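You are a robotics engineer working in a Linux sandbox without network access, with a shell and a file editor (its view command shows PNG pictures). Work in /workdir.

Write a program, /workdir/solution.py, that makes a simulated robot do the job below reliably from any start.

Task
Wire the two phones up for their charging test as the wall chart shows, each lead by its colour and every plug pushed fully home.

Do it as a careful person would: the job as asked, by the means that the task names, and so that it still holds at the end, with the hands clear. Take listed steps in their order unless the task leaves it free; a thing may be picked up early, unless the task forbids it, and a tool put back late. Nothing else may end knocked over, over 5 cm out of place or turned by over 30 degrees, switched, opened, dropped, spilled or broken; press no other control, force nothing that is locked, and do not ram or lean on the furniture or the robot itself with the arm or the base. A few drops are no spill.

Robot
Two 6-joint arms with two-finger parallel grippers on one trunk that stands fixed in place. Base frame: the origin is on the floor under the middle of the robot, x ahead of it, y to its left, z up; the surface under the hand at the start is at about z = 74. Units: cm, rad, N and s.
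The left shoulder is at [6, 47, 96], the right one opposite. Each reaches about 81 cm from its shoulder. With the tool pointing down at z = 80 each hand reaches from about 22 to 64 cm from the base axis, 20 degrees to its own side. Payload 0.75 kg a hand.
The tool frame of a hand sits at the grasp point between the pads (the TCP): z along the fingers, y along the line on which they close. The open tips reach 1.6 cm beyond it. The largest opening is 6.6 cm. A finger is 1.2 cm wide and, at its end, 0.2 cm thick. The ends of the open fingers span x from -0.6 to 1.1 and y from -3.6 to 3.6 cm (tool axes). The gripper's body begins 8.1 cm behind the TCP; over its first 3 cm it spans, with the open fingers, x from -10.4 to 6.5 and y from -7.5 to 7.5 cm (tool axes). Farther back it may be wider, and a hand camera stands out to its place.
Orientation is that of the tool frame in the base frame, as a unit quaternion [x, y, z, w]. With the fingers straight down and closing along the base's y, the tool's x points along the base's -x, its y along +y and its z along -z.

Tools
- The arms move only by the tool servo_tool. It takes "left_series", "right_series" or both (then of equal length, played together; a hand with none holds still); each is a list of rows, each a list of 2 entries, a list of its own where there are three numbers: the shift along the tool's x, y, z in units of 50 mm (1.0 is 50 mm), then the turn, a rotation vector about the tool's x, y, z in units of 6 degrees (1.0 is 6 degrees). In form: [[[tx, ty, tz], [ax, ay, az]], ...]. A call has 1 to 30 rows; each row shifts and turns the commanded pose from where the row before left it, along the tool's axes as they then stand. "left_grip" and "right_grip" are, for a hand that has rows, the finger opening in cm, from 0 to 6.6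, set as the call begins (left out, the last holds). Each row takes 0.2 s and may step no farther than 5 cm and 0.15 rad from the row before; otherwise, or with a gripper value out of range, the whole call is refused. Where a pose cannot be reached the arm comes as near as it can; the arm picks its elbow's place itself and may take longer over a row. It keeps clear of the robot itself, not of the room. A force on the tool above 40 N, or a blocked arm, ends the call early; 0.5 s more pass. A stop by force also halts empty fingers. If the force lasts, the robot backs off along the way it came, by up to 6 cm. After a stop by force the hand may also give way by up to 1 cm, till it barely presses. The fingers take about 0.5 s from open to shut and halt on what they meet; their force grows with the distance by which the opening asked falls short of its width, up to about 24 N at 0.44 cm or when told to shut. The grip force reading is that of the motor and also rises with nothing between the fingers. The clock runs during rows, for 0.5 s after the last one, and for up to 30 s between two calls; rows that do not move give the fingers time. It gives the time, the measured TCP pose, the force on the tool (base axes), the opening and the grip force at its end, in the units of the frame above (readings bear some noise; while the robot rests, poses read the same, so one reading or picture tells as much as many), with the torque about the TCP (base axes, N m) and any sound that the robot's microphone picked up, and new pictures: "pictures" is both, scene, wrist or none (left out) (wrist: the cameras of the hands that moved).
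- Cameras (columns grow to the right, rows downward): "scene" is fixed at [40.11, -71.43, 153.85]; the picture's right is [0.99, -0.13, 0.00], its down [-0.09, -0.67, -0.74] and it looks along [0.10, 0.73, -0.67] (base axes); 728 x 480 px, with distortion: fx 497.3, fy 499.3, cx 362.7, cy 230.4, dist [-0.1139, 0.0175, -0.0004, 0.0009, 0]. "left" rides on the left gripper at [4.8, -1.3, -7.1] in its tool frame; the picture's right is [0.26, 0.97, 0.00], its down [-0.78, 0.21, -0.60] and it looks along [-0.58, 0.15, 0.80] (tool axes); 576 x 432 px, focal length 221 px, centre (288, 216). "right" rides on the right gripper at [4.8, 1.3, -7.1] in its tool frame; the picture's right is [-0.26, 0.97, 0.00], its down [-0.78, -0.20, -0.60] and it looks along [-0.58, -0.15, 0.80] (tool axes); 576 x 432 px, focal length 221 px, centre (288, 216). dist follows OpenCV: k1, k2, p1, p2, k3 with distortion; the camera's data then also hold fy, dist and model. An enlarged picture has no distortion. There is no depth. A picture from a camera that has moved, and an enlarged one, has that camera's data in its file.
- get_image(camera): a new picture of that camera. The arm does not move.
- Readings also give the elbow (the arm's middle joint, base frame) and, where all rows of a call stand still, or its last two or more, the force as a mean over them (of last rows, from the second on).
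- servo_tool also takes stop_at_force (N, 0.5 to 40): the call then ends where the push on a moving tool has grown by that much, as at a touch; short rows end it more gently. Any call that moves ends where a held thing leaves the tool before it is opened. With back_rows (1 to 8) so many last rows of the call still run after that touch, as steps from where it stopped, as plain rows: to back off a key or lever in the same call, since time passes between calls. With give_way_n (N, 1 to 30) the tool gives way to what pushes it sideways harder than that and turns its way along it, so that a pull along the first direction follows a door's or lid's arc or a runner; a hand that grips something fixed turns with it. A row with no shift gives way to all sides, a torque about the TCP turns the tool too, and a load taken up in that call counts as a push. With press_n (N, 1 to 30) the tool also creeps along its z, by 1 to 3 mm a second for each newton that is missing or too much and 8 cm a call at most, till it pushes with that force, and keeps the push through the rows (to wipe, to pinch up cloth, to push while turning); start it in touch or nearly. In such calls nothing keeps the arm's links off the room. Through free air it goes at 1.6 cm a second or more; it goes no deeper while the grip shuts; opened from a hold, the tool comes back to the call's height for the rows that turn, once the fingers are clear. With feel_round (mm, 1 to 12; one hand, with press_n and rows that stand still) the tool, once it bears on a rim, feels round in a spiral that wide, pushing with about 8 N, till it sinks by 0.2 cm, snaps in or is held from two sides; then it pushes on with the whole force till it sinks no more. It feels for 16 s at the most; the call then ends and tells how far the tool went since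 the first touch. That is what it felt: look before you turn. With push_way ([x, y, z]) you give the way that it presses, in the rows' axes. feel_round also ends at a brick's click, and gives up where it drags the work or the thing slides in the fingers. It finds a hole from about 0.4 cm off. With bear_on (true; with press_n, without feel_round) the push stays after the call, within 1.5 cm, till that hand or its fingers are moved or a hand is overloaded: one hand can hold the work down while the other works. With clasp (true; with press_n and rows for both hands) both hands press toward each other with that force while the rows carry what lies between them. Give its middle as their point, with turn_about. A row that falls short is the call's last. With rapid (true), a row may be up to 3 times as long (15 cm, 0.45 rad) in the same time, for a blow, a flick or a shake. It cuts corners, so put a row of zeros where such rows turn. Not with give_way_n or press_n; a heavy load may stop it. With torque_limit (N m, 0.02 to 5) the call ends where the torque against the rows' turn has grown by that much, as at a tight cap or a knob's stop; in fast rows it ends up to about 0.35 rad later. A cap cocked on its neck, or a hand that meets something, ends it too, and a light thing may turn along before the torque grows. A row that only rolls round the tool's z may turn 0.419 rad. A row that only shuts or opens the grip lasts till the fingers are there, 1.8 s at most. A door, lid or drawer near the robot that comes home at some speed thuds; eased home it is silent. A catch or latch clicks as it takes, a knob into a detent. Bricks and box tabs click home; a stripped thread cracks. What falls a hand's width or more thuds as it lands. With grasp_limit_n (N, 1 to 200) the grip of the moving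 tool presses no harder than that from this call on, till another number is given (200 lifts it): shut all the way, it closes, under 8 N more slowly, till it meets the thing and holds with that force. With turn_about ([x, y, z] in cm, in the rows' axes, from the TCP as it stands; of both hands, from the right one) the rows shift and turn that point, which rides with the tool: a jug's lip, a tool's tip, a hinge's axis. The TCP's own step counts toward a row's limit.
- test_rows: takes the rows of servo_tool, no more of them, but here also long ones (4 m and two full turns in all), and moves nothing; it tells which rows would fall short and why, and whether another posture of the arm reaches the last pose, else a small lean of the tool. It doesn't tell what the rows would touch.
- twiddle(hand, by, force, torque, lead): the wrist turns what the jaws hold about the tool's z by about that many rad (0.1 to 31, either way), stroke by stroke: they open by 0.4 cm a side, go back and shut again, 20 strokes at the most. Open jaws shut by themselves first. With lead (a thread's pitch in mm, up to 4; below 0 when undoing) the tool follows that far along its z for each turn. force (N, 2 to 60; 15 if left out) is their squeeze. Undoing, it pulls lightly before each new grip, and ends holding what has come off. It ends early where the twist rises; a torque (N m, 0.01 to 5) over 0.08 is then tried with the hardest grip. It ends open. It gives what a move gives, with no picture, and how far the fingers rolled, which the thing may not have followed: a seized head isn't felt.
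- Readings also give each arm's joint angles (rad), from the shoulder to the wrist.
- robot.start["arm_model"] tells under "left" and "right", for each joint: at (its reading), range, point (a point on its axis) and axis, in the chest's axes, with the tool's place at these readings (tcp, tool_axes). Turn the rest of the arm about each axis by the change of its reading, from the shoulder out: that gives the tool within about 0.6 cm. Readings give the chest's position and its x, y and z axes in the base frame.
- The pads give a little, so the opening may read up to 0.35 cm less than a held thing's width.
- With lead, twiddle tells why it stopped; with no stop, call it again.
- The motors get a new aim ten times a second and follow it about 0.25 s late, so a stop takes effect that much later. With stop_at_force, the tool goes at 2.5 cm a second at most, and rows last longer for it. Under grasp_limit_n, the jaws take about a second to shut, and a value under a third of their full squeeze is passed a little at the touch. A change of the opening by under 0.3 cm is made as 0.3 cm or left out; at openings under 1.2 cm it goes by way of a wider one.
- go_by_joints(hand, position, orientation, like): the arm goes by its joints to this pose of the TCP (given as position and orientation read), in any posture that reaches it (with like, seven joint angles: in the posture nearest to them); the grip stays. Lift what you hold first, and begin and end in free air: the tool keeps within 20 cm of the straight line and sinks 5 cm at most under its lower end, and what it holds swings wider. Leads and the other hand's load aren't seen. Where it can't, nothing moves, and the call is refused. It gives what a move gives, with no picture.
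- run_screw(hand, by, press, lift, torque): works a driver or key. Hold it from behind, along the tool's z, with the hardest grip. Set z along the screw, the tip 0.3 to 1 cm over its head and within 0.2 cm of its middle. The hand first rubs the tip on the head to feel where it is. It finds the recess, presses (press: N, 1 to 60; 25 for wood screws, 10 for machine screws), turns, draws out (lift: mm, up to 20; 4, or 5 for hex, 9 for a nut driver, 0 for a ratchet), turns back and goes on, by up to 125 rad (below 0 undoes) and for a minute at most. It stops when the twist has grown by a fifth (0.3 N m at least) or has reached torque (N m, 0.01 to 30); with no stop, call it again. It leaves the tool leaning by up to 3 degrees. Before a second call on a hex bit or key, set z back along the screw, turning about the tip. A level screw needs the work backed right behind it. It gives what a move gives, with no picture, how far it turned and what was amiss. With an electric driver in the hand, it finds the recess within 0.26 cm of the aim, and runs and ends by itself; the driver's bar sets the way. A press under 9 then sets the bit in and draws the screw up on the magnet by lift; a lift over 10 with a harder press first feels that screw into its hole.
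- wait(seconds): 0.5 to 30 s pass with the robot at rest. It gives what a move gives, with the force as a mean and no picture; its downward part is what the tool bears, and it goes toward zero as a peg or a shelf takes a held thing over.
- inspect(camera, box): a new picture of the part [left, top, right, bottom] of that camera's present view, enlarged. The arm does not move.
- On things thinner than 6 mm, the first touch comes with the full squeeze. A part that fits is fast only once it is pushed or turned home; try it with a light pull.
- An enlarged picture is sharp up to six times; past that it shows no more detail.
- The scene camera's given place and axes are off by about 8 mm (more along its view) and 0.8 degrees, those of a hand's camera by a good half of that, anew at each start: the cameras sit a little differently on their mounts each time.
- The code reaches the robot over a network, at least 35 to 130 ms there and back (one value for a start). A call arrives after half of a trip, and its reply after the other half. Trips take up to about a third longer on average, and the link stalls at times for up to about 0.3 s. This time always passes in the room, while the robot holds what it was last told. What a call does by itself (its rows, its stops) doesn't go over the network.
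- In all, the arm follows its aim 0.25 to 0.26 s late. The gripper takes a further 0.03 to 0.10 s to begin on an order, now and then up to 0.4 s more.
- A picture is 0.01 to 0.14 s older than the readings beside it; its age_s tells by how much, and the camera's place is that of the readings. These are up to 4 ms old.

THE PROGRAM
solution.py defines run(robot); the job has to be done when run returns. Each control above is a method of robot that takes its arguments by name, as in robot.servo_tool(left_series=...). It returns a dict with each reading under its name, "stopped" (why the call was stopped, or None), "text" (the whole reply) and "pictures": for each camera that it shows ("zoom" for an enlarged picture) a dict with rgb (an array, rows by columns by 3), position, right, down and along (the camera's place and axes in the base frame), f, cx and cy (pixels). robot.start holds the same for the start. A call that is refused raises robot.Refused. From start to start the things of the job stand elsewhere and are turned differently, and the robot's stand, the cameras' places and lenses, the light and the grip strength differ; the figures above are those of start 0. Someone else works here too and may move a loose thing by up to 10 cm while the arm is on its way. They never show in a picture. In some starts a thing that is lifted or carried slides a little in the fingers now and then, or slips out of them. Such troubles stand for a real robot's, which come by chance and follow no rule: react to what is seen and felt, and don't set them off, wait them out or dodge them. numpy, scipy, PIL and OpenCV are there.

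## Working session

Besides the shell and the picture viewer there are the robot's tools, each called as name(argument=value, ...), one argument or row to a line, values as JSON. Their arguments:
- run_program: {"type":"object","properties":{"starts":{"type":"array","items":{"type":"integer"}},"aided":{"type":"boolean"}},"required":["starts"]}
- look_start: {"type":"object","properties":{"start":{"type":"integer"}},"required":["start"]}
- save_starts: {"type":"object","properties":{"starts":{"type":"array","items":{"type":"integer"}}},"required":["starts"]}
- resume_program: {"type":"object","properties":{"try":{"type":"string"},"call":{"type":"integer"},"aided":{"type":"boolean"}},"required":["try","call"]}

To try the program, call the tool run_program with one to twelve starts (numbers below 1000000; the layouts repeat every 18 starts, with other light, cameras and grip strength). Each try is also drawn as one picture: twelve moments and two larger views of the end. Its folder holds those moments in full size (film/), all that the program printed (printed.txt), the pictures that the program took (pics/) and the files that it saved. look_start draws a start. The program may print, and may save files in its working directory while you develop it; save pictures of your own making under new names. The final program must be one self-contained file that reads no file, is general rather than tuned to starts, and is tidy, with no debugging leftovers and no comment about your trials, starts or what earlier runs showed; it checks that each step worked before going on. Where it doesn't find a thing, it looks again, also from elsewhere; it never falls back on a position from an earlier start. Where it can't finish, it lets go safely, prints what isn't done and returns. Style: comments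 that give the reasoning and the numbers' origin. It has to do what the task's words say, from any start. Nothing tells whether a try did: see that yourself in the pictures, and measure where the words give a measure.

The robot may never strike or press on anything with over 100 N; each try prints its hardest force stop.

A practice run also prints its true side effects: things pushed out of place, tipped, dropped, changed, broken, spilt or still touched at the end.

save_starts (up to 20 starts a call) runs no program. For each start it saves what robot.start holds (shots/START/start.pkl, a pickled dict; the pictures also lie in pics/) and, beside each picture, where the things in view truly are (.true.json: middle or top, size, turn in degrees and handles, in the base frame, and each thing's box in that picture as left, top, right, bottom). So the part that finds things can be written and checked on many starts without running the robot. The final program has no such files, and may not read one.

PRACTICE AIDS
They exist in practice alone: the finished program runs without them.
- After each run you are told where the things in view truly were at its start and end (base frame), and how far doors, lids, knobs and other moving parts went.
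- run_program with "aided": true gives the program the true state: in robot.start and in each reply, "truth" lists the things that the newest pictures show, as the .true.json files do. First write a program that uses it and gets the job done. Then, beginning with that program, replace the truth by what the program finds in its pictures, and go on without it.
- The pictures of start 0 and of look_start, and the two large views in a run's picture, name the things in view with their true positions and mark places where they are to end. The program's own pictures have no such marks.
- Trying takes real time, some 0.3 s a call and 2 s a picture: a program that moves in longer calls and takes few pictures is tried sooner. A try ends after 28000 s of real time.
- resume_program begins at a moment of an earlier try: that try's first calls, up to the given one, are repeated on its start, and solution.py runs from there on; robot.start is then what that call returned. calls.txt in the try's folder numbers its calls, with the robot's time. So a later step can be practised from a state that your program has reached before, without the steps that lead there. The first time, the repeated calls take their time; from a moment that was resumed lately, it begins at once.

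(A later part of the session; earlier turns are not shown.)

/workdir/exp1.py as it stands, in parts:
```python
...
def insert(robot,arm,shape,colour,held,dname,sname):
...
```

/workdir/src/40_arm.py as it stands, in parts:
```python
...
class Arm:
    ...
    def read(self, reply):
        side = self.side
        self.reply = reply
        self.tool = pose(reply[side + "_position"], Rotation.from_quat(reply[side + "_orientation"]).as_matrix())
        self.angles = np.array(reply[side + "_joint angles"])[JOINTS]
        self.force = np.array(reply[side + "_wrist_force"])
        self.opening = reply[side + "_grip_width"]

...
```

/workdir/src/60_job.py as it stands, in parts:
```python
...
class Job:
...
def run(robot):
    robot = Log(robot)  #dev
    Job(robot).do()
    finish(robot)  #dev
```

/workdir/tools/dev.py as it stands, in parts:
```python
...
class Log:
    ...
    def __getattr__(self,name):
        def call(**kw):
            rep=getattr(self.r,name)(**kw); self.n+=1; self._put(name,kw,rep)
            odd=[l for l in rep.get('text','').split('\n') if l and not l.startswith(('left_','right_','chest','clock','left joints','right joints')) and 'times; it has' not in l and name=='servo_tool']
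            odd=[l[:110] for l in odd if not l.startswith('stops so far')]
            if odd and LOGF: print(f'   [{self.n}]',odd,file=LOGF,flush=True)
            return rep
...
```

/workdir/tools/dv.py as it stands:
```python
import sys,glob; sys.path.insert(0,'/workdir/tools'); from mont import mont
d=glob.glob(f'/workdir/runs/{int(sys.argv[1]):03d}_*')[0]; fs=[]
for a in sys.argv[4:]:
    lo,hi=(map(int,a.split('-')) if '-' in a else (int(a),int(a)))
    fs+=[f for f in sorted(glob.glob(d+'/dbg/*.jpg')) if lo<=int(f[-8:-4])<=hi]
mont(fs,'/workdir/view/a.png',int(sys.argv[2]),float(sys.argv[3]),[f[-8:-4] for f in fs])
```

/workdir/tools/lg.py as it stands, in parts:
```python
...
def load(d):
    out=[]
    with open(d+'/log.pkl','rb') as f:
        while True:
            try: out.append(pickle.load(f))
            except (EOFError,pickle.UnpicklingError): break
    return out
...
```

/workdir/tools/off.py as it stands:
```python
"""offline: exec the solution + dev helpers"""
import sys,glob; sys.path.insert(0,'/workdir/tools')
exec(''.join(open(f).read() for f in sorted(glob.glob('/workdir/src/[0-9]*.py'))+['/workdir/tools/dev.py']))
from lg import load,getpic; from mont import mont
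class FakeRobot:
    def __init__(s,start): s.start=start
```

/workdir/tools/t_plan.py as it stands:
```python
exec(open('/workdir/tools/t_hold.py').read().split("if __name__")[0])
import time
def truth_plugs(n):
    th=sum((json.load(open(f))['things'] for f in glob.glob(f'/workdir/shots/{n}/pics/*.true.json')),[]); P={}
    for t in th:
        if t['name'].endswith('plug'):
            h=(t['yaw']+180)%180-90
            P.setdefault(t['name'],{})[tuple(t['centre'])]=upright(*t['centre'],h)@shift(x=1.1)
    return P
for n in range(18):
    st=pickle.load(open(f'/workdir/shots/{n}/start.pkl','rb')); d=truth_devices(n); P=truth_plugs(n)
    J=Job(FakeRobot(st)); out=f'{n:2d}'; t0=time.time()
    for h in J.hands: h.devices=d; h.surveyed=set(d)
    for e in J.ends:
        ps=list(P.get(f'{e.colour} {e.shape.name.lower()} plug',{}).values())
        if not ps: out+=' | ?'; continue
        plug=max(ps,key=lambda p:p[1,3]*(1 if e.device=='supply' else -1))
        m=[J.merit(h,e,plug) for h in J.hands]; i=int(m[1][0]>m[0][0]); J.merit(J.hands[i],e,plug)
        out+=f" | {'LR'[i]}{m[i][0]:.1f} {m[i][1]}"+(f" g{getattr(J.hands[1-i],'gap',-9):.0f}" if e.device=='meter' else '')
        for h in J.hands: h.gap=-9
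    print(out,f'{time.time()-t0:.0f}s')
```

```bash
cd /workdir; grep -v -e loose -e ' spot ' -e ' plug \[' runs/013_start0/notes.txt | cut -c1-200
```

```text
10 L PLAN black banana plug into supply MINUS 0.57 48
   [11] ["left hand out of reach, approached as far as the arm can: row 8 (row 8: the arm can't take that pose from this"]
11 L SETBACK black banana plug into supply MINUS the arm was held up on its way
22 L PLAN black banana plug into meter MINUS 0.71 52
26 L take [-0.64  0.39  1.98] [-1.1 -2.5 -0.7] [-0.9  2.1  2.6]
28 L take [-0.12 -0.05  0.11] [-0.   0.4  0.9] [-12.2   7.8  17.1]
31 L held change [ 0.13 -0.05  0.15] [-0.3 -2.  -0.6] 0.97 34 1.0
33 L held change [ 0.08  0.01 -0.01] [-0.  -0.   0.1] 1.0 20 1.0
33 L tip [-5.22  0.92  6.25] [ 0.5 -0.5 -0.2] 1.0 91 32
36 L held change [-0.02  0.07 -0.  ] [ 0.2 -0.7  1.5] 1.0 19 1.0
36 L tip [-3.5   0.11 -0.57] [1.8 0.1 0.7] 1.0 31 17
38 L tip [-0.29 -0.13 -0.14] [-0.5 -0.6  0.6] 1.0 41 16
40 L tip [-0.8   0.12  0.06] [ 0.1 -0.1  0.1] 1.0 34 12
43 R hold touch [-0.8  -0.28 -2.66] [-3.4 -4.9 13. ] 5.09
44 R hold [ 0.83  0.28 -0.34] [ 1.4  2.5 24.3]
   [45] ['the left tool went since the first touch: [0.99, 0.07, 0.06]', 'stopped in row 10 (left hand): it sank and bears again, or is held from two sides; the commanded pose is now t']
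46 L tip [ 1.08  0.04 -0.27] [1.  2.7 0.4] 1.0 43 9
47 L push 8 [-0.    0.01  0.01] [-9.99  1.49 -1.01] False
48 L push 11 [0.36 0.24 0.05] [-8.25 -0.99 -3.5 ] False
49 L push 14 [1.39 1.11 0.12] [-7.27  0.61 -6.05] False
51 L held change [ 0.01 -0.03 -0.01] [ 0.1  0.4 -1.4] 1.0 18 1.0
51 L tip [ 1.62  0.52 -0.49] [-1.5  2.5  1.4] 0.61 38 1
58 L SETBACK black banana plug into meter MINUS the plug does not snap home
69 L PLAN red banana plug into supply PLUS 0.95 52
73 L take [ 0.17 -0.11  2.62] [ 0.3 -0.8 -0.3] [-2.3  3.4  1.8]
75 L take [0.07 0.03 0.11] [-0.1  0.3  0.7] [-6.3  4.7  7.3]
78 L held change [0.05 0.03 0.06] [ 0.5 -1.   1.2] 1.0 53 1.0
80 L tip [-4.42  0.51  7.29] [ 0.8 -0.5  1.3] 0.94 94 32
83 L tip [-2.33  0.    0.54] [ 0.  -0.6 -0.1] 1.0 29 9
85 L tip [-0.71 -0.12  0.05] [ 0.1 -0.3 -0.1] 1.0 34 14
   [87] ['the left tool went since the first touch: [0.63, -0.02, 0.01]', 'stopped in row 10 (left hand): it sank and bears again, or is held from two sides; the commanded pose is now t']
88 L tip [ 1.22  0.03 -0.1 ] [0.1 0.6 0.4] 1.0 42 7
89 L push 8 [ 0.   -0.01  0.  ] [-8.94  0.1   0.04] False
90 L push 11 [ 0.02 -0.01  0.01] [-12.97   0.55  -2.02] False
91 L push 14 [ 0.04 -0.01  0.01] [-13.59   1.28  -3.61] False
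92 L push 17 [0.13 0.01 0.03] [-17.93   1.64  -3.45] False
93 L push 20 [0.31 0.03 0.09] [-17.85  -1.17  -4.3 ] False
94 L push 23 [ 0.61 -0.3   0.3 ] [-20.06  -1.97  -6.1 ] False
96 L tip [1.57 0.04 0.05] [-1.   0.2 -0.8] 1.0 48 3
101 L SETBACK red banana plug into supply PLUS the plug does not snap home
112 L PLAN red banana plug into meter PLUS 0.84 56
116 L take [0.03 0.1  2.39] [ 0.9 -0.5 -0.3] [-2.4  3.2  2.1]
118 L take [ 0.2  -0.01  0.12] [ 0.1 -0.5  0.3] [-4.7  6.3  6.4]
121 L held change [0.14 0.02 0.12] [ 0.2 -0.   0.6] 0.96 53 1.0
123 L tip [-4.97  0.5   6.36] [ 0.5 -0.7  0.4] 1.0 108 24
126 L tip [-2.46  0.03  0.22] [ 0.2 -0.8  0. ] 0.98 41 15
128 L tip [-0.8  -0.1   0.04] [0.5 0.5 0.1] 0.98 45 15
131 R hold touch [-2.03 -1.3  -8.37] [-0.3  0.1  1.5] 5.27
132 R hold [1.56 1.25 4.49] [ 7.1  4.1 -1.1]
   [133] ['the left tool went since the first touch: [0.61, -0.05, 0.01]', 'stopped in row 10 (left hand): it sank and bears again, or is held from two sides; the commanded pose is now t']
134 L tip [ 1.07  0.02 -0.03] [0.2 0.9 0.5] 1.0 50 7
135 L push 8 [-0.01 -0.    0.01] [-9.15  1.18 -1.72] False
136 L push 11 [0.01 0.   0.01] [-10.41  -0.19  -2.16] False
137 L push 14 [0.74 0.82 0.03] [-9.74  0.91 -6.1 ] False
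138 L push 17 [1.67 1.8  0.13] [-11.74   1.79  -5.68] False
140 L held change [ 0.02  0.16 -0.03] [ 0.4 -0.3  0.9] 0.62 25 1.08
140 L tip [1.09 2.09 0.08] [-2.2 -0.2  4.9] 0.55 32 0
147 L SETBACK red banana plug into meter PLUS the plug does not snap home
   [155] ['left hand out of reach, approached as far as the arm can: row 6 (row 6: the arm is stretched; short by 1.3 cm ']
157 L PLAN blue wide USB plug into meter OUT B 0.65 56
161 L take [0.15 0.35 2.02] [1.5 0.1 0. ] [-2.   4.4  1.8]
163 L take [ 0.03 -0.05  0.12] [-0.2 -0.5 -0.1] [-5.1  8.1  6. ]
166 L held change [0.03 0.03 0.08] [-0.2 -0.4  1.2] 1.0 61 1.6
168 L tip [-4.97  0.49  5.48] [1.2 1.2 0.3] 1.0 41 4
171 L tip [-2.71  0.18 -0.25] [-0.4 -0.  -1.3] 1.0 39 20
173 L tip [-0.8  -0.04 -0.08] [0.1 0.8 0.3] 1.0 36 14
176 R hold touch [-1.81 -1.22 -7.91] [-7.  -4.4  2.1] 4.07
177 R hold [1.9  1.32 4.21] [-7.8 -4.6  2.4]
   [178] ['the left tool went since the first touch: [0.48, -0.4, 0.48]', 'stopped in row 10 (left hand): it sank and bears again, or is held from two sides; the commanded pose is now t']
179 L tip [ 0.01 -0.54  0.22] [ 0.8  1.4 -3.3] 0.96 25 0
185 L SETBACK blue wide USB plug into meter OUT B the plug does not find the hole
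   [187] ['left hand out of reach, approached as far as the arm can: row 6 (row 6: the arm is stretched; short by 0.6 cm ']
   [190] ['right hand out of reach, approached as far as the arm can: row 1 (row 1: the arm would meet the other arm; sho']
201 R PLAN blue small USB plug into holder blue phone 1.0 56
205 R take [-3.35  2.77  1.96] [-1.4 -1.   4.8] [-1.3 -4.2  1.3]
207 R take [0.36 0.48 0.07] [ 0.6  0.5 -0.5] [-4.8 -8.1  7.7]
209 R take [ 0.13 -0.14  0.03] [ 0.  -0.6 -0.8] [-7.6 -9.3 14. ]
212 R held change [ 0.04  0.03 -0.03] [ 1.3 -0.1  0.6] 0.98 52 1.2
214 R held change [ 0.04 -0.01 -0.03] [ 0.5  0.  -0.1] 0.58 19 1.2
214 R tip [-6.73  4.34  5.87] [ 1.9 -1.1  5.2] 0.88 61 18
217 R tip [-5.69  5.65  0.28] [0.5 0.7 5.8] 0.94 15 0
219 R socket lost 0.53 20
223 L SETBACK blue small USB plug into holder blue phone the device is not where it was
   [230] ['left hand out of reach, approached as far as the arm can: row 7 (row 7: the arm is stretched; short by 1.2 cm ']
232 L PLAN white wide USB plug into meter OUT A 0.0 76
232 L SETBACK white wide USB plug into meter OUT A the plug cannot be reached
242 R PLAN white small USB plug into holder white phone 1.0 56
246 R take [-3.27  3.    1.98] [ 0.7 -0.5  5. ] [-2.2 -2.7  1.6]
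248 R take [ 0.32  0.4  -0.01] [-0.3  1.1 -0.5] [-6.  -5.   8.7]
250 R take [ 0.1  -0.07  0.03] [-0.1 -1.   0.3] [-9.9 -5.5 17.2]
253 R held change [ 0.01 -0.   -0.06] [ 0.2 -0.2 -0. ] 0.93 54 1.2
255 R held change [ 0.   -0.   -0.01] [-0.4  0.1 -0. ] 0.72 29 1.2
255 R tip [-7.66  4.32  6.68] [0.4 0.1 4.4] 0.92 74 24
258 R tip [-4.85  5.01 -0.37] [0.4 0.1 5.7] 1.0 21 0
260 R tip [-0.84  0.82  0.2 ] [0.3 0.4 0.1] 0.87 20 5
262 R tip [-0.54 -0.1   0.21] [ 0.6 -0.3  0.3] 0.9 19 0
264 R tip [-0.77  0.13  0.02] [-0.6  0.1 -0.7] 0.91 30 14
   [266] ['the right tool went since the first touch: [0.75, -0.34, -0.09]', 'stopped in row 10 (right hand): it sank and bears again, or is held from two sides; the commanded pose is now ']
267 R held change [-0.08  0.02 -0.03] [-0.3 -0.   1. ] 0.88 35 1.2
267 R tip [ 0.57 -0.18 -0.14] [-0.1  1.3  4.2] 0.8 20 0
268 R push 8 [-0.02  0.01  0.01] [-10.28  -0.61  -0.97] False
269 R push 11 [-0.01  0.    0.02] [-12.58  -1.85  -1.76] False
270 R push 14 [ 0.01 -0.    0.02] [-14.27  -0.24  -1.41] False
271 R push 17 [ 0.03 -0.01  0.03] [-15.49  -1.53  -3.91] False
272 R push 20 [0.22 0.08 0.12] [-15.4    0.62  -7.08] False
273 R push 23 [0.76 0.35 0.55] [-14.97   2.38  -6.46] False
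275 R held change [-0.11 -0.02 -0.48] [-0.1 18.8 -0.5] 0.95 39 1.2
275 R tip [ 0.53  0.22 -0.19] [-1.  19.   6.8] 0.77 23 0
280 L SETBACK white small USB plug into holder white phone the plug does not snap home
```

```bash
cd /workdir; cat > tools/tx.py <<'E'
import sys; sys.path.insert(0,'/workdir/tools'); from lg import load
L=load(int(sys.argv[1])); want=[int(a) for a in sys.argv[2:]]
for r in (L.values() if isinstance(L,dict) else L):
    n,name,kw,d=r if len(r)==4 else (None,)*4
    t=[l for l in d.get('text','').split('\n') if l and not l.startswith(('left_','right_','chest','clock','left joints','right joints')) and 'times; it has' not in l]
    if n in want: print(n,name,{k:(v if 'series' not in k else len(v)) for k,v in kw.items()},t)
    elif not want and any('heard' in l for l in t): print(n,[l for l in t if 'heard' in l])
E
cat tools/lg.py | head -15; python3 tools/tx.py 13; python3 tools/tx.py 13 11 45 94 190
```

```text
import pickle, glob, numpy as np, json
from PIL import Image
def load(d):
    out=[]
    with open(d+'/log.pkl','rb') as f:
        while True:
            try: out.append(pickle.load(f))
            except (EOFError,pickle.UnpicklingError): break
    return out
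def pic(d,n,cam=None):
    f=glob.glob(f'{d}/pics/{n:03d}_{cam or "*"}.png')[0]
    c=json.load(open(f[:-4]+'.json'))
    c={k:(np.array(v) if isinstance(v,list) else v) for k,v in c.items()}
    c['rgb']=np.array(Image.open(f).convert('RGB'))
    return cTraceback (most recent call last):
  File "/workdir/tools/tx.py", line 2, in <module>
    L=load(int(sys.argv[1])); want=[int(a) for a in sys.argv[2:]]
  File "/workdir/tools/lg.py", line 5, in load
    with open(d+'/log.pkl','rb') as f:
              ~^~~~~~~~~~~
TypeError: unsupported operand type(s) for +: 'int' and 'str'
Traceback (most recent call last):
  File "/workdir/tools/tx.py", line 2, in <module>
    L=load(int(sys.argv[1])); want=[int(a) for a in sys.argv[2:]]
  File "/workdir/tools/lg.py", line 5, in load
    with open(d+'/log.pkl','rb') as f:
              ~^~~~~~~~~~~
TypeError: unsupported operand type(s) for +: 'int' and 'str'
```

```bash
cd /workdir; python3 tools/dv.py 13 3 0.8 46 51 88 96 134 173 179 267 275
```

```text
(no output)
```

View /workdir/view/a.png

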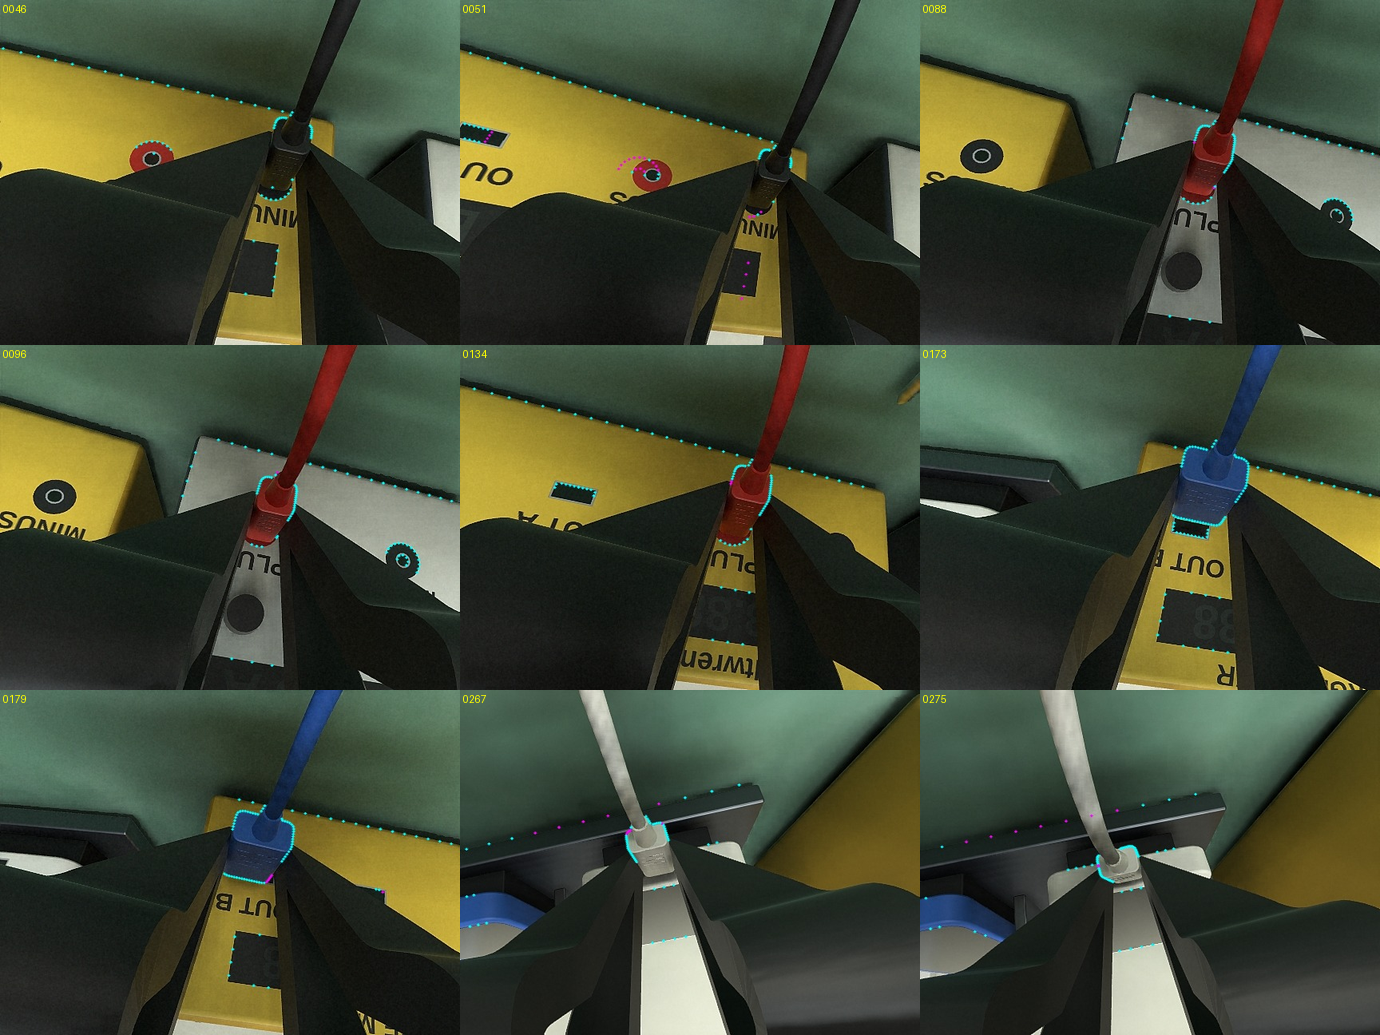

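```bash
cd /workdir; sed -i "s#L=load(int(sys.argv\[1\]))#import glob; L=load(glob.glob(f'/workdir/runs/{int(sys.argv[1]):03d}_*')[0])#" tools/tx.py; python3 tools/tx.py 13; python3 tools/tx.py 13 11 45 94 97 98 190; grep -l "snap" runs/*/printed.txt; for r in 5 6 7 8 9; do python3 tools/tx.py $r; done
```

```text
11 servo_tool {'left_series': 10, 'left_grip': 3.1} ["left hand out of reach, approached as far as the arm can: row 8 (row 8: the arm can't take that pose from this posture; short by 2.0 cm and 0.087 rad)"]
45 servo_tool {'left_series': 10, 'press_n': 8, 'feel_round': 3, 'push_way': [-0.8085290851942876, -0.009658845804610102, 0.5883769413332004]} ['the left tool went since the first touch: [0.99, 0.07, 0.06]', 'stopped in row 10 (left hand): it sank and bears again, or is held from two sides; the commanded pose is now the measured one']
94 servo_tool {'left_series': 3} []
97 inspect {'camera': 'scene', 'box': [250, 110, 550, 335]} []
98 servo_tool {'left_series': 9} []
190 servo_tool {'right_series': 6, 'right_grip': 6.6} ['right hand out of reach, approached as far as the arm can: row 1 (row 1: the arm would meet the other arm; short by 3.5 cm and 0.0 rad)']
runs/006_start2/printed.txt
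runs/008_start2/printed.txt
runs/013_start0/printed.txt
33 ['heard: snap']
7 ['heard: snap']
```

```bash
cd /workdir; for r in 5 6 7 8 9; do echo "== $r"; tail -22 runs/00${r}_*/printed.txt | cut -c1-210; done
```

```text
== 5
64 tip [-4.09 -0.54 -0.22] [-0.1 -3.  -2.9] sh 0.44 1.0 held [ 0.31  0.04 -0.15] [ 1.3 -0.4  0.5] dev [54.13  9.49 74.29] [-0.7  3.2 16.2] F [-4.   4.2  1.5]
67 tip [-2.24 -0.63 -0.03] [ 0.5 -0.5 -0.7] sh 0.38 1.0 held [ 0.31  0.04 -0.15] [ 1.3 -0.5  0.5] dev [53.92 10.01 74.35] [-1.1  3.4 16.7] F [-4.6  4.2  1. ]
70 tip [-2.15  0.43  0.7 ] [-0.4  1.3 -0.4] sh 0.92 0.9 held [ 0.3   0.05 -0.13] [ 1.3 -0.8  0.5] dev [55.18  9.85 73.56] [-0.7  1.9 17.2] F [-2.4  1.5  1.4]
73 tip [ 0.    0.11 -0.22] [ 0.4  2.7 -0.4] sh 0.98 0.73 held [ 0.3   0.04 -0.13] [ 1.  -0.7  0.4] dev [54.97  9.81 73.77] [-0.2 -0.3 17.6] F [-5.2  5.   1.6]
76 tip [-0.41  0.11 -0.42] [ 0.6 -0.2  0.3] sh 1.0 0.85 held [ 0.29  0.05 -0.09] [ 0.7 -1.1  0.6] dev [54.99  9.89 73.78] [-0.4 -0.4 17.6] F [-3.   3.8 -0.3]
79 tip [-0.25 -0.12  0.28] [-0.6 -0.  -0.1] sh 1.0 0.85 held [ 0.3   0.04 -0.13] [ 1.1 -0.8  0.3] dev [55.    9.83 73.77] [-0.3 -0.4 17.6] F [-3.4  3.7  1. ]
82 tip [-0.36 -0.15  0.22] [-0.  -0.1 -0.2] sh 1.0 0.8 held [ 0.3   0.04 -0.13] [ 1.  -0.8  0.3] dev [54.99  9.85 73.75] [-0.3 -0.3 17.6] F [-4.1  4.7  1.6]
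85 tip [-0.43 -0.02 -0.1 ] [-0.1  0.3  0.2] sh 1.0 0.82 held [ 0.3   0.04 -0.14] [ 0.8 -0.6  0.2] dev [55.02  9.86 73.74] [-0.3 -0.4 17.6] F [-4.4  3.9  0.8]
88 tip [ 0.09  0.03 -0.1 ] [-0.2  0.1  0.1] sh 1.0 0.73 held [ 0.3   0.04 -0.12] [ 1.  -0.8  0.2] dev [54.99  9.84 73.76] [-0.3 -0.4 17.6] F [-4.5  5.1  1.1]
      [('black banana plug', [51.2, 11.1, 77.9], -76.0, 90), ('bench supply', [63.8, 11.0, 81.5], -77.0, 0)]
91 tip [ 0.23 -0.03 -0.14] [-0.1  0.3  0.2] sh 1.0 0.73 held [ 0.3   0.04 -0.12] [ 1.  -0.9  0.2] dev [55.01  9.82 73.76] [-0.3 -0.5 17.5] F [-7.3  6.8  4.3]
      [('black banana plug', [51.3, 11.1, 77.9], -76.0, 90), ('bench supply', [63.8, 11.0, 81.5], -77.0, 0)]
94 tip [ 0.22 -0.03 -0.14] [0.4 0.6 0.5] sh 1.0 0.72 held [ 0.3   0.04 -0.12] [ 0.8 -0.9 -0.1] dev [55.03  9.8  73.75] [-0.3 -0.5 17.5] F [-12.7   8.9   5.2]
      [('black banana plug', [51.3, 11.1, 77.9], -76.0, 90), ('bench supply', [63.8, 11.0, 81.5], -77.0, 0)]
97 tip [ 0.23 -0.04 -0.12] [ 0.6 -0.3  1.1] sh 1.0 0.67 held [ 0.32  0.03 -0.12] [ 0.5 -2.  -0.6] dev [55.03  9.78 73.74] [-0.4 -0.5 17.4] F [-17.2   9.5   8. ]
      [('black banana plug', [51.4, 11.1, 77.9], -75.0, 90), ('bench supply', [63.8, 11.0, 81.5], -77.0, 0)]
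100 tip [ 0.21 -0.01 -0.14] [ 1.2 -4.4  2.1] sh 0.98 0.86 held [ 0.46  0.02 -0.15] [-0.2 -6.4 -1.4] dev [55.01  9.77 73.73] [-0.4 -0.5 17.4] F [-20.9  12.1   8.3]
      [('black banana plug', [51.4, 11.0, 77.7], -74.0, 95), ('bench supply', [63.8, 11.0, 81.5], -77.0, 0)]
103 tip [ 0.21 -0.01 -0.13] [  1.2 -10.    2.1] sh 1.0 0.85 held [ 0.63  0.03 -0.14] [  0.1 -12.4  -1.8] dev [55.01  9.76 73.73] [-0.5 -0.5 17.3] F [-22.5  12.1   6.9]
      [('black banana plug', [51.4, 11.1, 77.5], -75.0, 100), ('bench supply', [63.8, 11.0, 81.5], -77.0, 0)]
106 tip [ 0.12 -0.06 -0.03] [  1.3 -19.4   2.3] sh 0.96 0.84 held [ 0.91  0.02 -0.12] [  0.7 -22.1  -2.2] dev [55.    9.71 73.75] [-0.9 -0.3 16.7] F [-24.   12.8   4.9]
      [('black banana plug', [51.5, 11.1, 77.1], -75.0, 108), ('bench supply', [63.8, 11.0, 81.5], -77.0, 0)]
== 6
left_grip_force: 33.0
left_joint angles: [0.799, 0.883, 0.0, 1.169, -0.567, 0.958, 1.391]
left_elbow: [24.79, 27.69, 110.42]
right_position: [30.98, -35.66, 103.17]
right_orientation: [-0.005, 1.0, 0.017, 0.013]
right_wrist_force: [0.3, -0.1, 1.0]
right_mean force: [0.24, 0.28, 0.1]
right_torque: [-0.01, 0.05, -0.01]
right_grip_width: 2.88
right_grip_force: 0.0
right_joint angles: [0.412, -0.298, 0.0, 1.979, 0.021, 1.424, 0.398]
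right_elbow: [3.08, -48.29, 126.41]
left joints allow a turn about the tool's z of: [4.363, -1.571]
chest position: [0.01, -0.0, 96.02]
chest axes: [[1.0, -0.0001, 0.0001], [0.0001, 1.0, 0.0], [-0.0001, 0.0, 1.0]]
stops so far: 1, the hardest at 40 N
stopped in row 10 (left hand): the force on the tool passed its limit at 40 N (the readings are from after the stop); the commanded pose is now the measured one
73 tip [ 1.14 -0.07  0.58] [ 3.6 -8.3 -0.9] sh 1.0 0.49 held [ 0.5  -0.05 -0.31] [-1.3 -9.9  0.8] dev [55.    9.73 73.76] [-0.1 -0.1 17.7] F [-1.3  3.1  2. ]
      [('black banana plug', [52.4, 11.4, 78.0], -76.0, 91), ('bench supply', [63.8, 11.0, 81.5], -77.0, 0)]
   [74] ['stops so far: 1, the hardest at 40 N']
   [75] ['stops so far: 1, the hardest at 40 N']
   [76] ['stops so far: 1, the hardest at 40 N']
== 7
(0, 0, 12) moved [-0.12 -0.04  0.03] F [ -1.33   0.41 -10.93] [-0.05  0.25 -0.02] dq [ -1. -33. -19. -19.  -3.   1.] tau [-0.51 -6.55 -3.79 -1.2  -0.28  0.03]
(0, 0, -6) moved [-0.07  0.01  0.03] F [-1.94  2.96  6.19] [-0.03 -0.22  0.01] dq [-2. 18. 10.  7. -3. -3.] tau [ 0.08  3.12  0.94  0.39 -0.46 -0.06]
(0, 0, -12) moved [-0.05  0.02 -0.13] F [-2.56  3.63 13.46] [ 0.02 -0.29 -0.02] dq [-0. 31. 23.  8. -4.  6.] tau [-0.02  7.13  2.89  0.97 -0.52 -0.02]
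(0, 0, 0) moved [-0.08 -0.01 -0.14] F [-0.34 -1.93  2.42] [0.13 0.05 0.03] dq [-1. -3.  3. -5. -3.  3.] tau [-0.78  1.52  1.12  0.14  0.27  0.04]
(5, 0, 0) moved [-0.09 -0.02 -0.15] F [-4.84 -2.04  1.58] [0.12 0.09 0.16] dq [-30.  -4.  -4. -14.   1.   0.] tau [-2.81  0.7   0.23 -0.62  0.13 -0.07]
(10, 0, 0) moved [-0.09 -0.05 -0.13] F [-10.27   1.71   0.45] [-0.05  0.04  0.  ] dq [-59.  -6.  -5. -26.  -2.   4.] tau [-4.29 -0.77 -1.81 -1.37 -0.5  -0.02]
(14, 0, 0) moved [-0.06 -0.06 -0.13] F [-13.5    1.16  -0.69] [-0.06  0.16 -0.13] dq [-82.  -8.  -7. -34.  -1.   2.] tau [-6.13 -1.66 -2.54 -1.92 -0.44  0.11]
(18, 0, 0) moved [ 0.01 -0.1  -0.12] F [-14.44  -3.49  -1.18] [-0.13  0.18 -0.12] dq [-104.  -10.   -9.  -43.    1.    1.] tau [-8.12 -1.27 -1.46 -2.22  0.49  0.07]
(22, 0, 0) moved [ 0.06 -0.09 -0.11] F [-18.91  -1.93  -1.17] [ 0.01  0.22 -0.01] dq [-125.  -10.  -13.  -54.    4.    8.] tau [-9.61 -1.98 -2.69 -2.78 -0.09  0.04]
   [16] ['stops so far: 1', 'stopped in row 4 (left hand): the arm was blocked; the commanded pose is now the measured one']
Traceback (most recent call last):
  File "solution.py", line 631, in run
    arm.move(t,step=.3,rest=3); rep(F)
                                ~~~^^^
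  File "solution.py", line 625, in rep
    W=np.r_[arm.reply['left_mean force'],arm.reply['left_torque']]
            ~~~~~~~~~^^^^^^^^^^^^^^^^^^^
KeyError: 'left_mean force'
== 8
0 moved [0. 0. 0.] F [-7.97  8.18  3.61] [-0.05 -0.07 -0.05]
(10, 0, 0) moved [ 0.   -0.05  0.  ] F [-11.9    4.82   1.67] [-0.07  0.01  0.06]
   [7] ['heard: snap']
(18, 0, 0) moved [0.64 0.17 0.02] F [-15.66  -1.39  -2.78] [-0.09  0.3  -0.12]
(21, 0, 0) moved [0.64 0.17 0.01] F [-18.19  -1.55  -2.04] [-0.05  0.25 -0.11]
   [11] ['stops so far: 1', 'stopped in row 6 (left hand): the arm was blocked; the commanded pose is now the measured one']
(24, 4, 0) moved [0.63 0.24 0.02] F [-1.33  2.1  -1.3 ] [-0.09 -0.04 -0.09]
   [13] ['stops so far: 1']
   [14] ['stops so far: 1']
   [15] ['stops so far: 1']
== 9
True
{'name': 'phone holder', 'centre': [61.3, -17.6, 76.3], 'size': [22.0, 15.2, 4.7], 'yaw': -89.0, 'tilt': 0, 'foot_top_z': [74.0, 78.7]}
```

```bash
cd /workdir; cat > tools/tt.py <<'E'
import sys,glob; sys.path.insert(0,'/workdir/tools'); from lg import load
L=load(glob.glob(f'/workdir/runs/{int(sys.argv[1]):03d}_*')[0]); keys=sys.argv[2].split(','); want=[int(a) for a in sys.argv[3:]]
for n,name,kw,d in L:
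    if n in want:
        T=d.get('truth') or []
        if isinstance(T,dict): T=T.get('things',sum(([v] if isinstance(v,dict) else v for v in T.values()),[]))
        print(n,[(t['name'][:12],t['centre'],t.get('yaw'),t.get('tilt')) for t in T if any(k in t['name'] for k in keys) and 'lead' not in t['name']])
E
python3 tools/tt.py 13 'red,supply' 85 88 96 97 103 105;python3 tools/tt.py 13 'white s,holder' 264 267 275 276;python3 tools/tt.py 13 'black,meter' 40 46 51; python3 tools/tt.py 8 'black,supply' 1 2 3 4 5 6 7 8 9 10 11 12 13 14 15 16 17; grep -n -B8 -A6 "snap" runs/006_start2/printed.txt | cut -c1-220 | head -60; sed -n '/^def run/,$p' runs/008_start2/solution.py | tail -32
```

```text
85 [('red banana p', [47.2, 22.7, 78.0], -92.0, 91), ('red banana p', [43.1, 4.6, 74.5], -123.0, 90), ('bench supply', [60.4, 25.3, 81.5], -92.0, 0)]
88 [('red banana p', [49.1, 22.8, 78.0], -92.0, 91), ('red banana p', [43.1, 4.6, 74.5], -123.0, 90), ('bench supply', [60.4, 25.3, 81.5], -92.0, 0)]
96 [('red banana p', [49.7, 22.4, 78.1], -92.0, 88), ('red banana p', [43.1, 4.6, 74.5], -125.0, 90), ('bench supply', [60.5, 25.1, 81.5], -91.0, 0)]
97 [('red banana p', [49.7, 22.4, 78.1], -92.0, 88), ('red banana p', [43.1, 4.6, 74.5], -125.0, 90), ('bench supply', [60.5, 25.1, 81.5], -91.0, 0)]
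103 [('red banana p', [41.4, 12.7, 74.5], -85.0, 90), ('red banana p', [42.8, 5.1, 74.5], -92.0, 90), ('bench supply', [60.3, 25.3, 81.5], -92.0, 0)]
105 [('red banana p', [41.4, 12.7, 74.5], -85.0, 90), ('red banana p', [42.8, 5.1, 74.5], -92.0, 90), ('bench supply', [60.3, 25.3, 81.5], -92.0, 0)]
264 [('white small ', [50.2, -12.1, 78.3], -90.0, 89), ('phone holder', [61.3, -17.6, 76.3], -89.0, 0)]
267 [('white small ', [52.3, -12.1, 78.1], -85.0, 88), ('phone holder', [61.5, -17.5, 76.3], -90.0, 0)]
275 [('white small ', [53.0, -11.7, 78.6], -84.0, 71), ('phone holder', [62.0, -17.3, 76.3], -93.0, 0)]
276 [('white small ', [53.0, -11.7, 78.6], -84.0, 71), ('phone holder', [62.0, -17.3, 76.3], -93.0, 0)]
40 [('black banana', [43.0, 31.1, 74.5], -57.0, 90), ('black banana', [47.5, 13.1, 78.2], -91.0, 91), ('charge meter', [58.0, 5.5, 78.8], -90.0, 0)]
46 [('black banana', [43.0, 31.1, 74.5], -56.0, 90), ('black banana', [49.4, 13.0, 78.0], -91.0, 90), ('charge meter', [58.0, 5.5, 78.8], -90.0, 0)]
51 [('black banana', [43.0, 31.1, 74.5], -55.0, 90), ('black banana', [50.9, 14.1, 78.1], -92.0, 88), ('charge meter', [58.8, 6.0, 78.8], -95.0, 0)]
1 [('black banana', [52.3, 11.4, 78.0], -77.0, 89), ('black banana', [44.9, 4.0, 74.5], -85.0, 90), ('bench supply', [63.8, 11.0, 81.5], -77.0, 0)]
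2 [('black banana', [52.3, 11.4, 78.0], -77.0, 89), ('black banana', [44.9, 4.0, 74.5], -85.0, 90), ('bench supply', [63.8, 11.0, 81.5], -77.0, 0)]
3 [('black banana', [52.3, 11.4, 78.0], -77.0, 89), ('black banana', [44.9, 4.0, 74.5], -85.0, 90), ('bench supply', [63.8, 11.0, 81.5], -77.0, 0)]
4 [('black banana', [52.3, 11.4, 78.0], -77.0, 89), ('black banana', [44.9, 4.0, 74.5], -85.0, 90), ('bench supply', [63.8, 11.0, 81.5], -77.0, 0)]
5 [('black banana', [52.3, 11.4, 78.0], -77.0, 89), ('black banana', [44.9, 4.0, 74.5], -85.0, 90), ('bench supply', [63.8, 11.0, 81.5], -77.0, 0)]
6 [('black banana', [52.3, 11.4, 78.0], -77.0, 89), ('black banana', [44.9, 4.0, 74.5], -85.0, 90), ('bench supply', [63.8, 11.0, 81.5], -77.0, 0)]
7 [('black banana', [52.8, 11.8, 78.0], -77.0, 89), ('black banana', [45.0, 3.9, 74.5], -88.0, 90), ('bench supply', [63.8, 11.2, 81.5], -78.0, 0)]
8 [('black banana', [52.8, 11.8, 78.0], -77.0, 89), ('black banana', [45.0, 3.9, 74.5], -88.0, 90), ('bench supply', [63.8, 11.2, 81.5], -78.0, 0)]
9 [('black banana', [52.8, 11.8, 78.0], -77.0, 89), ('black banana', [45.0, 3.9, 74.5], -88.0, 90), ('bench supply', [63.8, 11.2, 81.5], -78.0, 0)]
10 [('black banana', [52.8, 11.8, 78.0], -77.0, 89), ('black banana', [45.0, 3.9, 74.5], -88.0, 90), ('bench supply', [63.8, 11.2, 81.5], -78.0, 0)]
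11 [('black banana', [52.8, 11.8, 78.0], -77.0, 89), ('black banana', [45.0, 3.9, 74.5], -88.0, 90), ('bench supply', [63.8, 11.2, 81.5], -78.0, 0)]
12 [('black banana', [52.8, 11.8, 78.0], -77.0, 89), ('black banana', [45.0, 3.9, 74.5], -88.0, 90), ('bench supply', [63.8, 11.2, 81.5], -78.0, 0)]
13 [('black banana', [52.8, 11.8, 78.0], -77.0, 89), ('black banana', [45.0, 3.9, 74.5], -88.0, 90), ('bench supply', [63.8, 11.2, 81.5], -78.0, 0)]
14 [('black banana', [52.8, 11.9, 78.0], -78.0, 90), ('black banana', [45.0, 3.9, 74.5], -88.0, 90), ('bench supply', [63.8, 11.2, 81.5], -78.0, 0)]
15 [('black banana', [52.8, 11.9, 78.0], -78.0, 90), ('black banana', [45.0, 3.9, 74.5], -88.0, 90), ('bench supply', [63.8, 11.2, 81.5], -78.0, 0)]
16 [('black banana', [52.8, 11.9, 78.0], -78.0, 90), ('black banana', [45.0, 3.9, 74.5], -88.0, 90), ('bench supply', [63.8, 11.2, 81.5], -78.0, 0)]
34-right_elbow: [22.61, -31.9, 116.8]
35-right joints allow a turn about the tool's z of: [1.745, -4.189]
36-the right tool went since the first touch: [1.11, -0.43, 0.05]
37-chest position: [0.02, 0.02, 96.0]
38-chest axes: [[1.0, 0.0, -0.0001], [0.0, 1.0, 0.0], [0.0001, 0.0, 1.0]]
39-stopped in row 10 (right hand): it sank and bears again, or is held from two sides; the commanded pose is now the measured one
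40-32 tip [0.57 0.06 0.1 ] [ 0.3 -2.5 -0.8] sh 1.0 0.86 held [ 0.21 -0.01 -0.08] [-0.2 -3.8 -0.1] dev [50.83 -8.74 74.2 ] [ 0.2 -1.4  3.4] F [ 2.9  1.7 -2.6]
41-      [('blue wide usb plug', [49.9, -17.3, 78.0], -90.0, 91), ('charge meter', [58.3, -9.6, 78.8], -88.0, 0)]
42:   [33] ['heard: snap']
43-clock: 46.3
44-left_position: [29.83, 35.1, 103.75]
45-left_orientation: [-0.003, 1.0, -0.008, -0.003]
46-left_wrist_force: [0.4, 0.3, 1.1]
47-left_mean force: [0.55, -0.28, 0.37]
48-left_torque: [0.02, 0.05, 0.01]
--
57-right_torque: [-0.21, 0.17, -0.04]
58-right_grip_width: 1.58
59-right_grip_force: 33.3
60-right_joint angles: [0.73, 0.653, 0.0, 1.62, -0.62, 0.574, 1.157]
61-right_elbow: [23.1, -31.71, 116.2]
62-right joints allow a turn about the tool's z of: [1.92, -4.189]
63-chest position: [-0.07, -0.02, 95.99]
64-chest axes: [[1.0, 0.0, 0.0007], [0.0, 1.0, 0.0002], [-0.0007, -0.0002, 1.0]]
65:heard: snap
66-35 tip [0.83 0.08 0.13] [-0.4 -7.1 -0.4] sh 1.0 0.95 held [ 0.42 -0.04 -0.18] [ -1.3 -10.5   0.1] dev [50.98 -8.8  74.18] [ 0.3 -1.7  3.5] F [-21.6 -11.6  12.5]
67-      [('blue wide usb plug', [50.1, -17.3, 77.8], -89.0, 96), ('charge meter', [58.3, -9.6, 78.8], -88.0, 0)]
68-41 plug [48.02 12.63 74.1 ] [ 6.3 -1.  -8.4] share 0.76 tool vs grasp [-0.49 -0.53  3.64] [-6.8  0.3 -4.1] F [-0.8  0.4  1.5]
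69-43 plug [48.06 12.62 74.28] [-0.5 -0.5 -8.8] share 0.74 tool vs grasp [-0.03  0.11  0.9 ] [6.9 0.3 0. ] F [-2.2  3.6  2.4]
70-45 plug [48.15 12.62 74.25] [-0.6 -0.6 -9.1] share 0.62 tool vs grasp [ 0.13 -0.75  0.18] [ 0.3 -0.5  0. ] F [-4.2  2.5 13.2]
71-width 0.99 33.0
def run(robot):
    robot,arms=resumed(robot,6); arm=arms['left']; R=arms['right']
    R.move(shift(38,-14,96)@turn('z',50)@hand_axes(50),shift(42,-4,86)@turn('z',60)@hand_axes(30),pictures='wrist')
    R.look_at([(52,11.5,78)],4); R.look_at([(52,11.5,84)],12)
    robot.inspect(camera='scene',box=[240,140,420,275])
    home=arm.tool; A=turn('z',17.5)[:3,:3]; rec=[]
    def rep(tag):
        W=np.r_[arm.reply.get('left_mean force',arm.force),arm.reply['left_torque']]
        print(tag,'moved',A.T@(arm.tool[:3,3]-home[:3,3]),'F',A.T@W[:3],W[3:])
    rep(0)
    q0=arm.chain.solve(home,arm.angles); J=arm.chain.forward(q0)[1].copy(); J[:3]/=100
    for F in [(10,0,0),(18,0,0),(21,0,0),(24,4,0),(26,8,0),(29,12,0)]:
        t=arm.chain.forward(q0+J[:3].T@(A@F)/K)[0]
        ok=arm.move(t,step=.3,rest=3); rep(F); R.look_at([(52,11.5,78)],4)
        if not ok: break
    arm.move(arm.tool); arm.play([],grip=2.3,rest=3); arm.move(shift(z=5)@pose(-3*A[:,0])@arm.tool,pictures='wrist');R.look_at([(52,11.5,78)],4)
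```

```bash
cd /workdir
python3 - <<'E'
import sys,glob; sys.path.insert(0,'/workdir/tools'); from lg import load
import numpy as np
np.set_printoptions(precision=1,suppress=True,linewidth=160)
L=load('/workdir/runs/013_start0')
for n,name,kw,d in L:
    if n in (43,44,45,47,49,53,54,55,56) : print(n,[k for k in kw if 'series' in k],d['right_position'],d['right_wrist_force'],d.get('right_mean force'))
for n,name,kw,d in L:
    if n in (82,84,86,87,89,90,91,92,93,94,95,263,265,266,268,269,270,271,272): 
        s='left' if n<100 else 'right'; print(n,d[s+'_position'],d[s+'_wrist_force'],d.get(s+'_mean force'),d[s+'_torque'])
print([k for k in L[45][3]]); print(L[45][3]['text'][:0])
E
```

```text
43 ['right_series'] [54.47, 3.82, 85.08] [-3.4, -4.9, 13.0] [-3.56, -4.74, 12.58]
44 ['right_series'] [54.5, 3.82, 85.08] [1.4, 2.5, 24.3] [1.13, 1.66, 24.64]
45 ['left_series'] [54.47, 3.84, 85.09] [-1.9, -2.4, 1.9] [1.27, 1.57, 25.53]
47 ['left_series'] [54.44, 3.82, 85.09] [-1.9, -3.3, -0.1] [-2.44, -2.44, 0.46]
49 ['left_series'] [54.44, 3.84, 85.13] [-1.5, -1.7, 0.0] [-1.85, -1.85, -0.08]
53 ['right_series'] [55.47, 4.86, 91.21] [-0.3, -0.1, -2.1] None
54 ['right_series'] [27.13, -38.12, 103.99] [2.3, 1.2, 1.6] None
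55 ['left_series'] [26.96, -38.18, 103.96] [2.9, 1.5, 1.1] None
56 ['left_series'] [26.94, -38.19, 103.94] [2.3, 0.9, 1.0] [2.3, 1.54, 1.23]
82 [44.47, 21.92, 79.83] [-3.7, 2.7, 1.4] [-3.31, 2.01, 1.34] [0.02, -0.06, 0.03]
84 [46.1, 21.76, 79.41] [-2.9, 1.6, 1.8] [-2.99, 2.39, 1.26] [0.04, -0.02, 0.05]
86 [47.17, 21.79, 79.35] [-2.9, 2.2, 2.1] [-2.89, 1.68, 1.26] [-0.02, -0.05, 0.06]
87 [48.07, 21.79, 79.37] [-3.5, 1.5, 3.1] [-8.0, 4.39, 3.83] [-0.04, -0.14, -0.02]
89 [48.07, 21.78, 79.37] [-8.9, 0.8, -0.3] [-8.81, 1.11, -1.08] [0.04, 0.16, 0.07]
90 [48.09, 21.78, 79.38] [-12.8, 1.6, -2.5] [-11.51, 1.89, -2.35] [0.03, 0.23, -0.04]
91 [48.11, 21.78, 79.38] [-13.3, 2.4, -4.1] [-13.38, 1.37, -3.98] [0.09, 0.27, 0.11]
92 [48.2, 21.79, 79.41] [-17.6, 3.1, -4.1] [-17.34, 2.67, -4.06] [0.07, 0.31, 0.01]
93 [48.38, 21.79, 79.47] [-17.7, 0.3, -5.0] [-17.52, 0.52, -6.31] [0.07, 0.37, 0.09]
94 [48.64, 21.44, 79.69] [-19.9, -0.3, -6.9] [-20.14, -0.73, -6.62] [0.06, 0.29, 0.1]
95 [48.6, 21.42, 79.52] [2.2, -1.6, -3.3] None [-0.03, 0.05, 0.1]
263 [49.95, -11.54, 79.78] [-4.7, -4.2, 1.8] [-4.49, -4.16, 1.37] [0.03, -0.01, 0.02]
265 [51.14, -11.49, 79.83] [-3.7, -4.0, 0.6] [-4.58, -3.9, 1.18] [0.05, -0.02, -0.02]
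266 [52.06, -11.6, 79.56] [-1.3, -0.2, 3.7] [-12.42, 0.27, -0.04] [0.1, -0.06, -0.04]
268 [52.04, -11.59, 79.57] [-10.2, -1.3, -1.1] [-9.25, -1.37, -2.07] [0.02, 0.21, 0.06]
269 [52.05, -11.6, 79.58] [-12.4, -2.7, -1.9] [-11.34, -2.28, -1.33] [-0.01, 0.1, 0.01]
270 [52.07, -11.6, 79.58] [-14.2, -1.2, -1.6] [-13.85, -1.79, -2.26] [-0.15, 0.22, -0.11]
271 [52.09, -11.61, 79.59] [-15.3, -2.6, -4.1] [-16.22, -2.5, -3.42] [-0.09, 0.3, -0.01]
272 [52.27, -11.5, 79.68] [-15.3, -0.5, -7.3] [-15.61, -0.2, -7.0] [0.05, 0.31, 0.09]
['stopped', 'text', 'clock', 'left_position', 'left_orientation', 'left_wrist_force', 'left_mean force', 'left_torque', 'left_grip_width', 'left_grip_force', 'left_joint angles', 'left_elbow', 'right_position', 'right_orientation', 'right_wrist_force', 'right_mean force', 'right_torque', 'right_grip_width', 'right_grip_force', 'right_joint angles', 'right_elbow', "left joints allow a turn about the tool's z of", 'the left tool went since the first touch', 'chest position', 'chest axes', 'stopped in row 10 (left hand)', 'truth', 'pictures']
```

```bash
cd /workdir; python3 - <<'E'
s=open('/workdir/tools/dev.py').read()
s=s.replace('''        def call(**kw):
            rep=getattr''','''        def call(**kw):
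            dump_state(self.n)
            rep=getattr''')
s+='''
JOB=None; STATEF=None
_jinit=Job.__init__
def _ji(self,robot):
    global JOB
    _jinit(self,robot); JOB=self
Job.__init__=_ji
def dump_state(n,path='states.pkl'):
    global STATEF
    if JOB is None: return
    STATEF=STATEF or open(path,'wb')
    pickle.dump((n,[{k:v for k,v in h.__dict__.items() if k not in('robot','chain','reply','twin')} for h in JOB.hands],[e.home for e in JOB.ends]),STATEF); STATEF.flush()
def resume_job(robot,run,call):
    import glob
    d=glob.glob(f'/workdir/runs/{run:03d}_*')[0]
    first=pickle.load(open(d+'/log.pkl','rb'))[3]
    for p in first['pictures'].values(): p['rgb']=cv2.imdecode(p['rgb'],1)
    now=dict(robot.start); robot=Log(robot); robot.start=first
    job=Job(robot); f=open(d+'/states.pkl','rb')
    while True:
        n,hs,homes=pickle.load(f)
        if n==call: break
    for h,st in zip(job.hands,hs): h.__dict__.update(st); h.read(now)
    for e,o in zip(job.ends,homes): e.home=o
    return robot,job
def tr(robot,*keys):
    return [(t['name'][:11],t['centre'],t.get('yaw'),t.get('tilt')) for t in robot.truth if any(k in t['name'] for k in keys) and 'lead' not in t['name']]
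'''
open('/workdir/tools/dev.py','w').write(s)
E
cat > tools/replay13.py <<'E'
import sys,glob,os,pickle,cv2; sys.path.insert(0,'/workdir/tools'); from lg import load
L=load('/workdir/runs/013_start0'); os.makedirs('/tmp/rp',exist_ok=True); os.chdir('/tmp/rp')
def dec(d):
    d=dict(d); d['pictures']={c:{**p,'rgb':cv2.imdecode(p['rgb'],1)} for c,p in d['pictures'].items()}; return d
class R:
    Refused=KeyError; start=dec(L[0][3]); n=0
    def __getattr__(s,name):
        def call(**kw):
            R.n+=1; assert L[R.n][1]==name,(R.n,name); return dec(L[R.n][3])
        return call
exec(open('/workdir/tools/off.py').read())
run(R())
E
time python3 tools/replay13.py; cp /tmp/rp/states.pkl runs/013_start0/
```

```text
Not done: black banana plug into supply MINUS: the arm was held up on its way.
Not done: black banana plug into meter MINUS: the plug does not snap home.
Not done: red banana plug into supply PLUS: the plug does not snap home.
Not done: red banana plug into meter PLUS: the plug does not snap home.
Not done: blue wide USB plug into meter OUT B: the plug does not find the hole.
Not done: blue small USB plug into holder blue phone: the device is not where it was.
Not done: white wide USB plug into meter OUT A: the plug cannot be reached.
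Not done: white small USB plug into holder white phone: the plug does not snap home.
real	0m47.347s
user	0m40.139s
sys	0m1.323s
```

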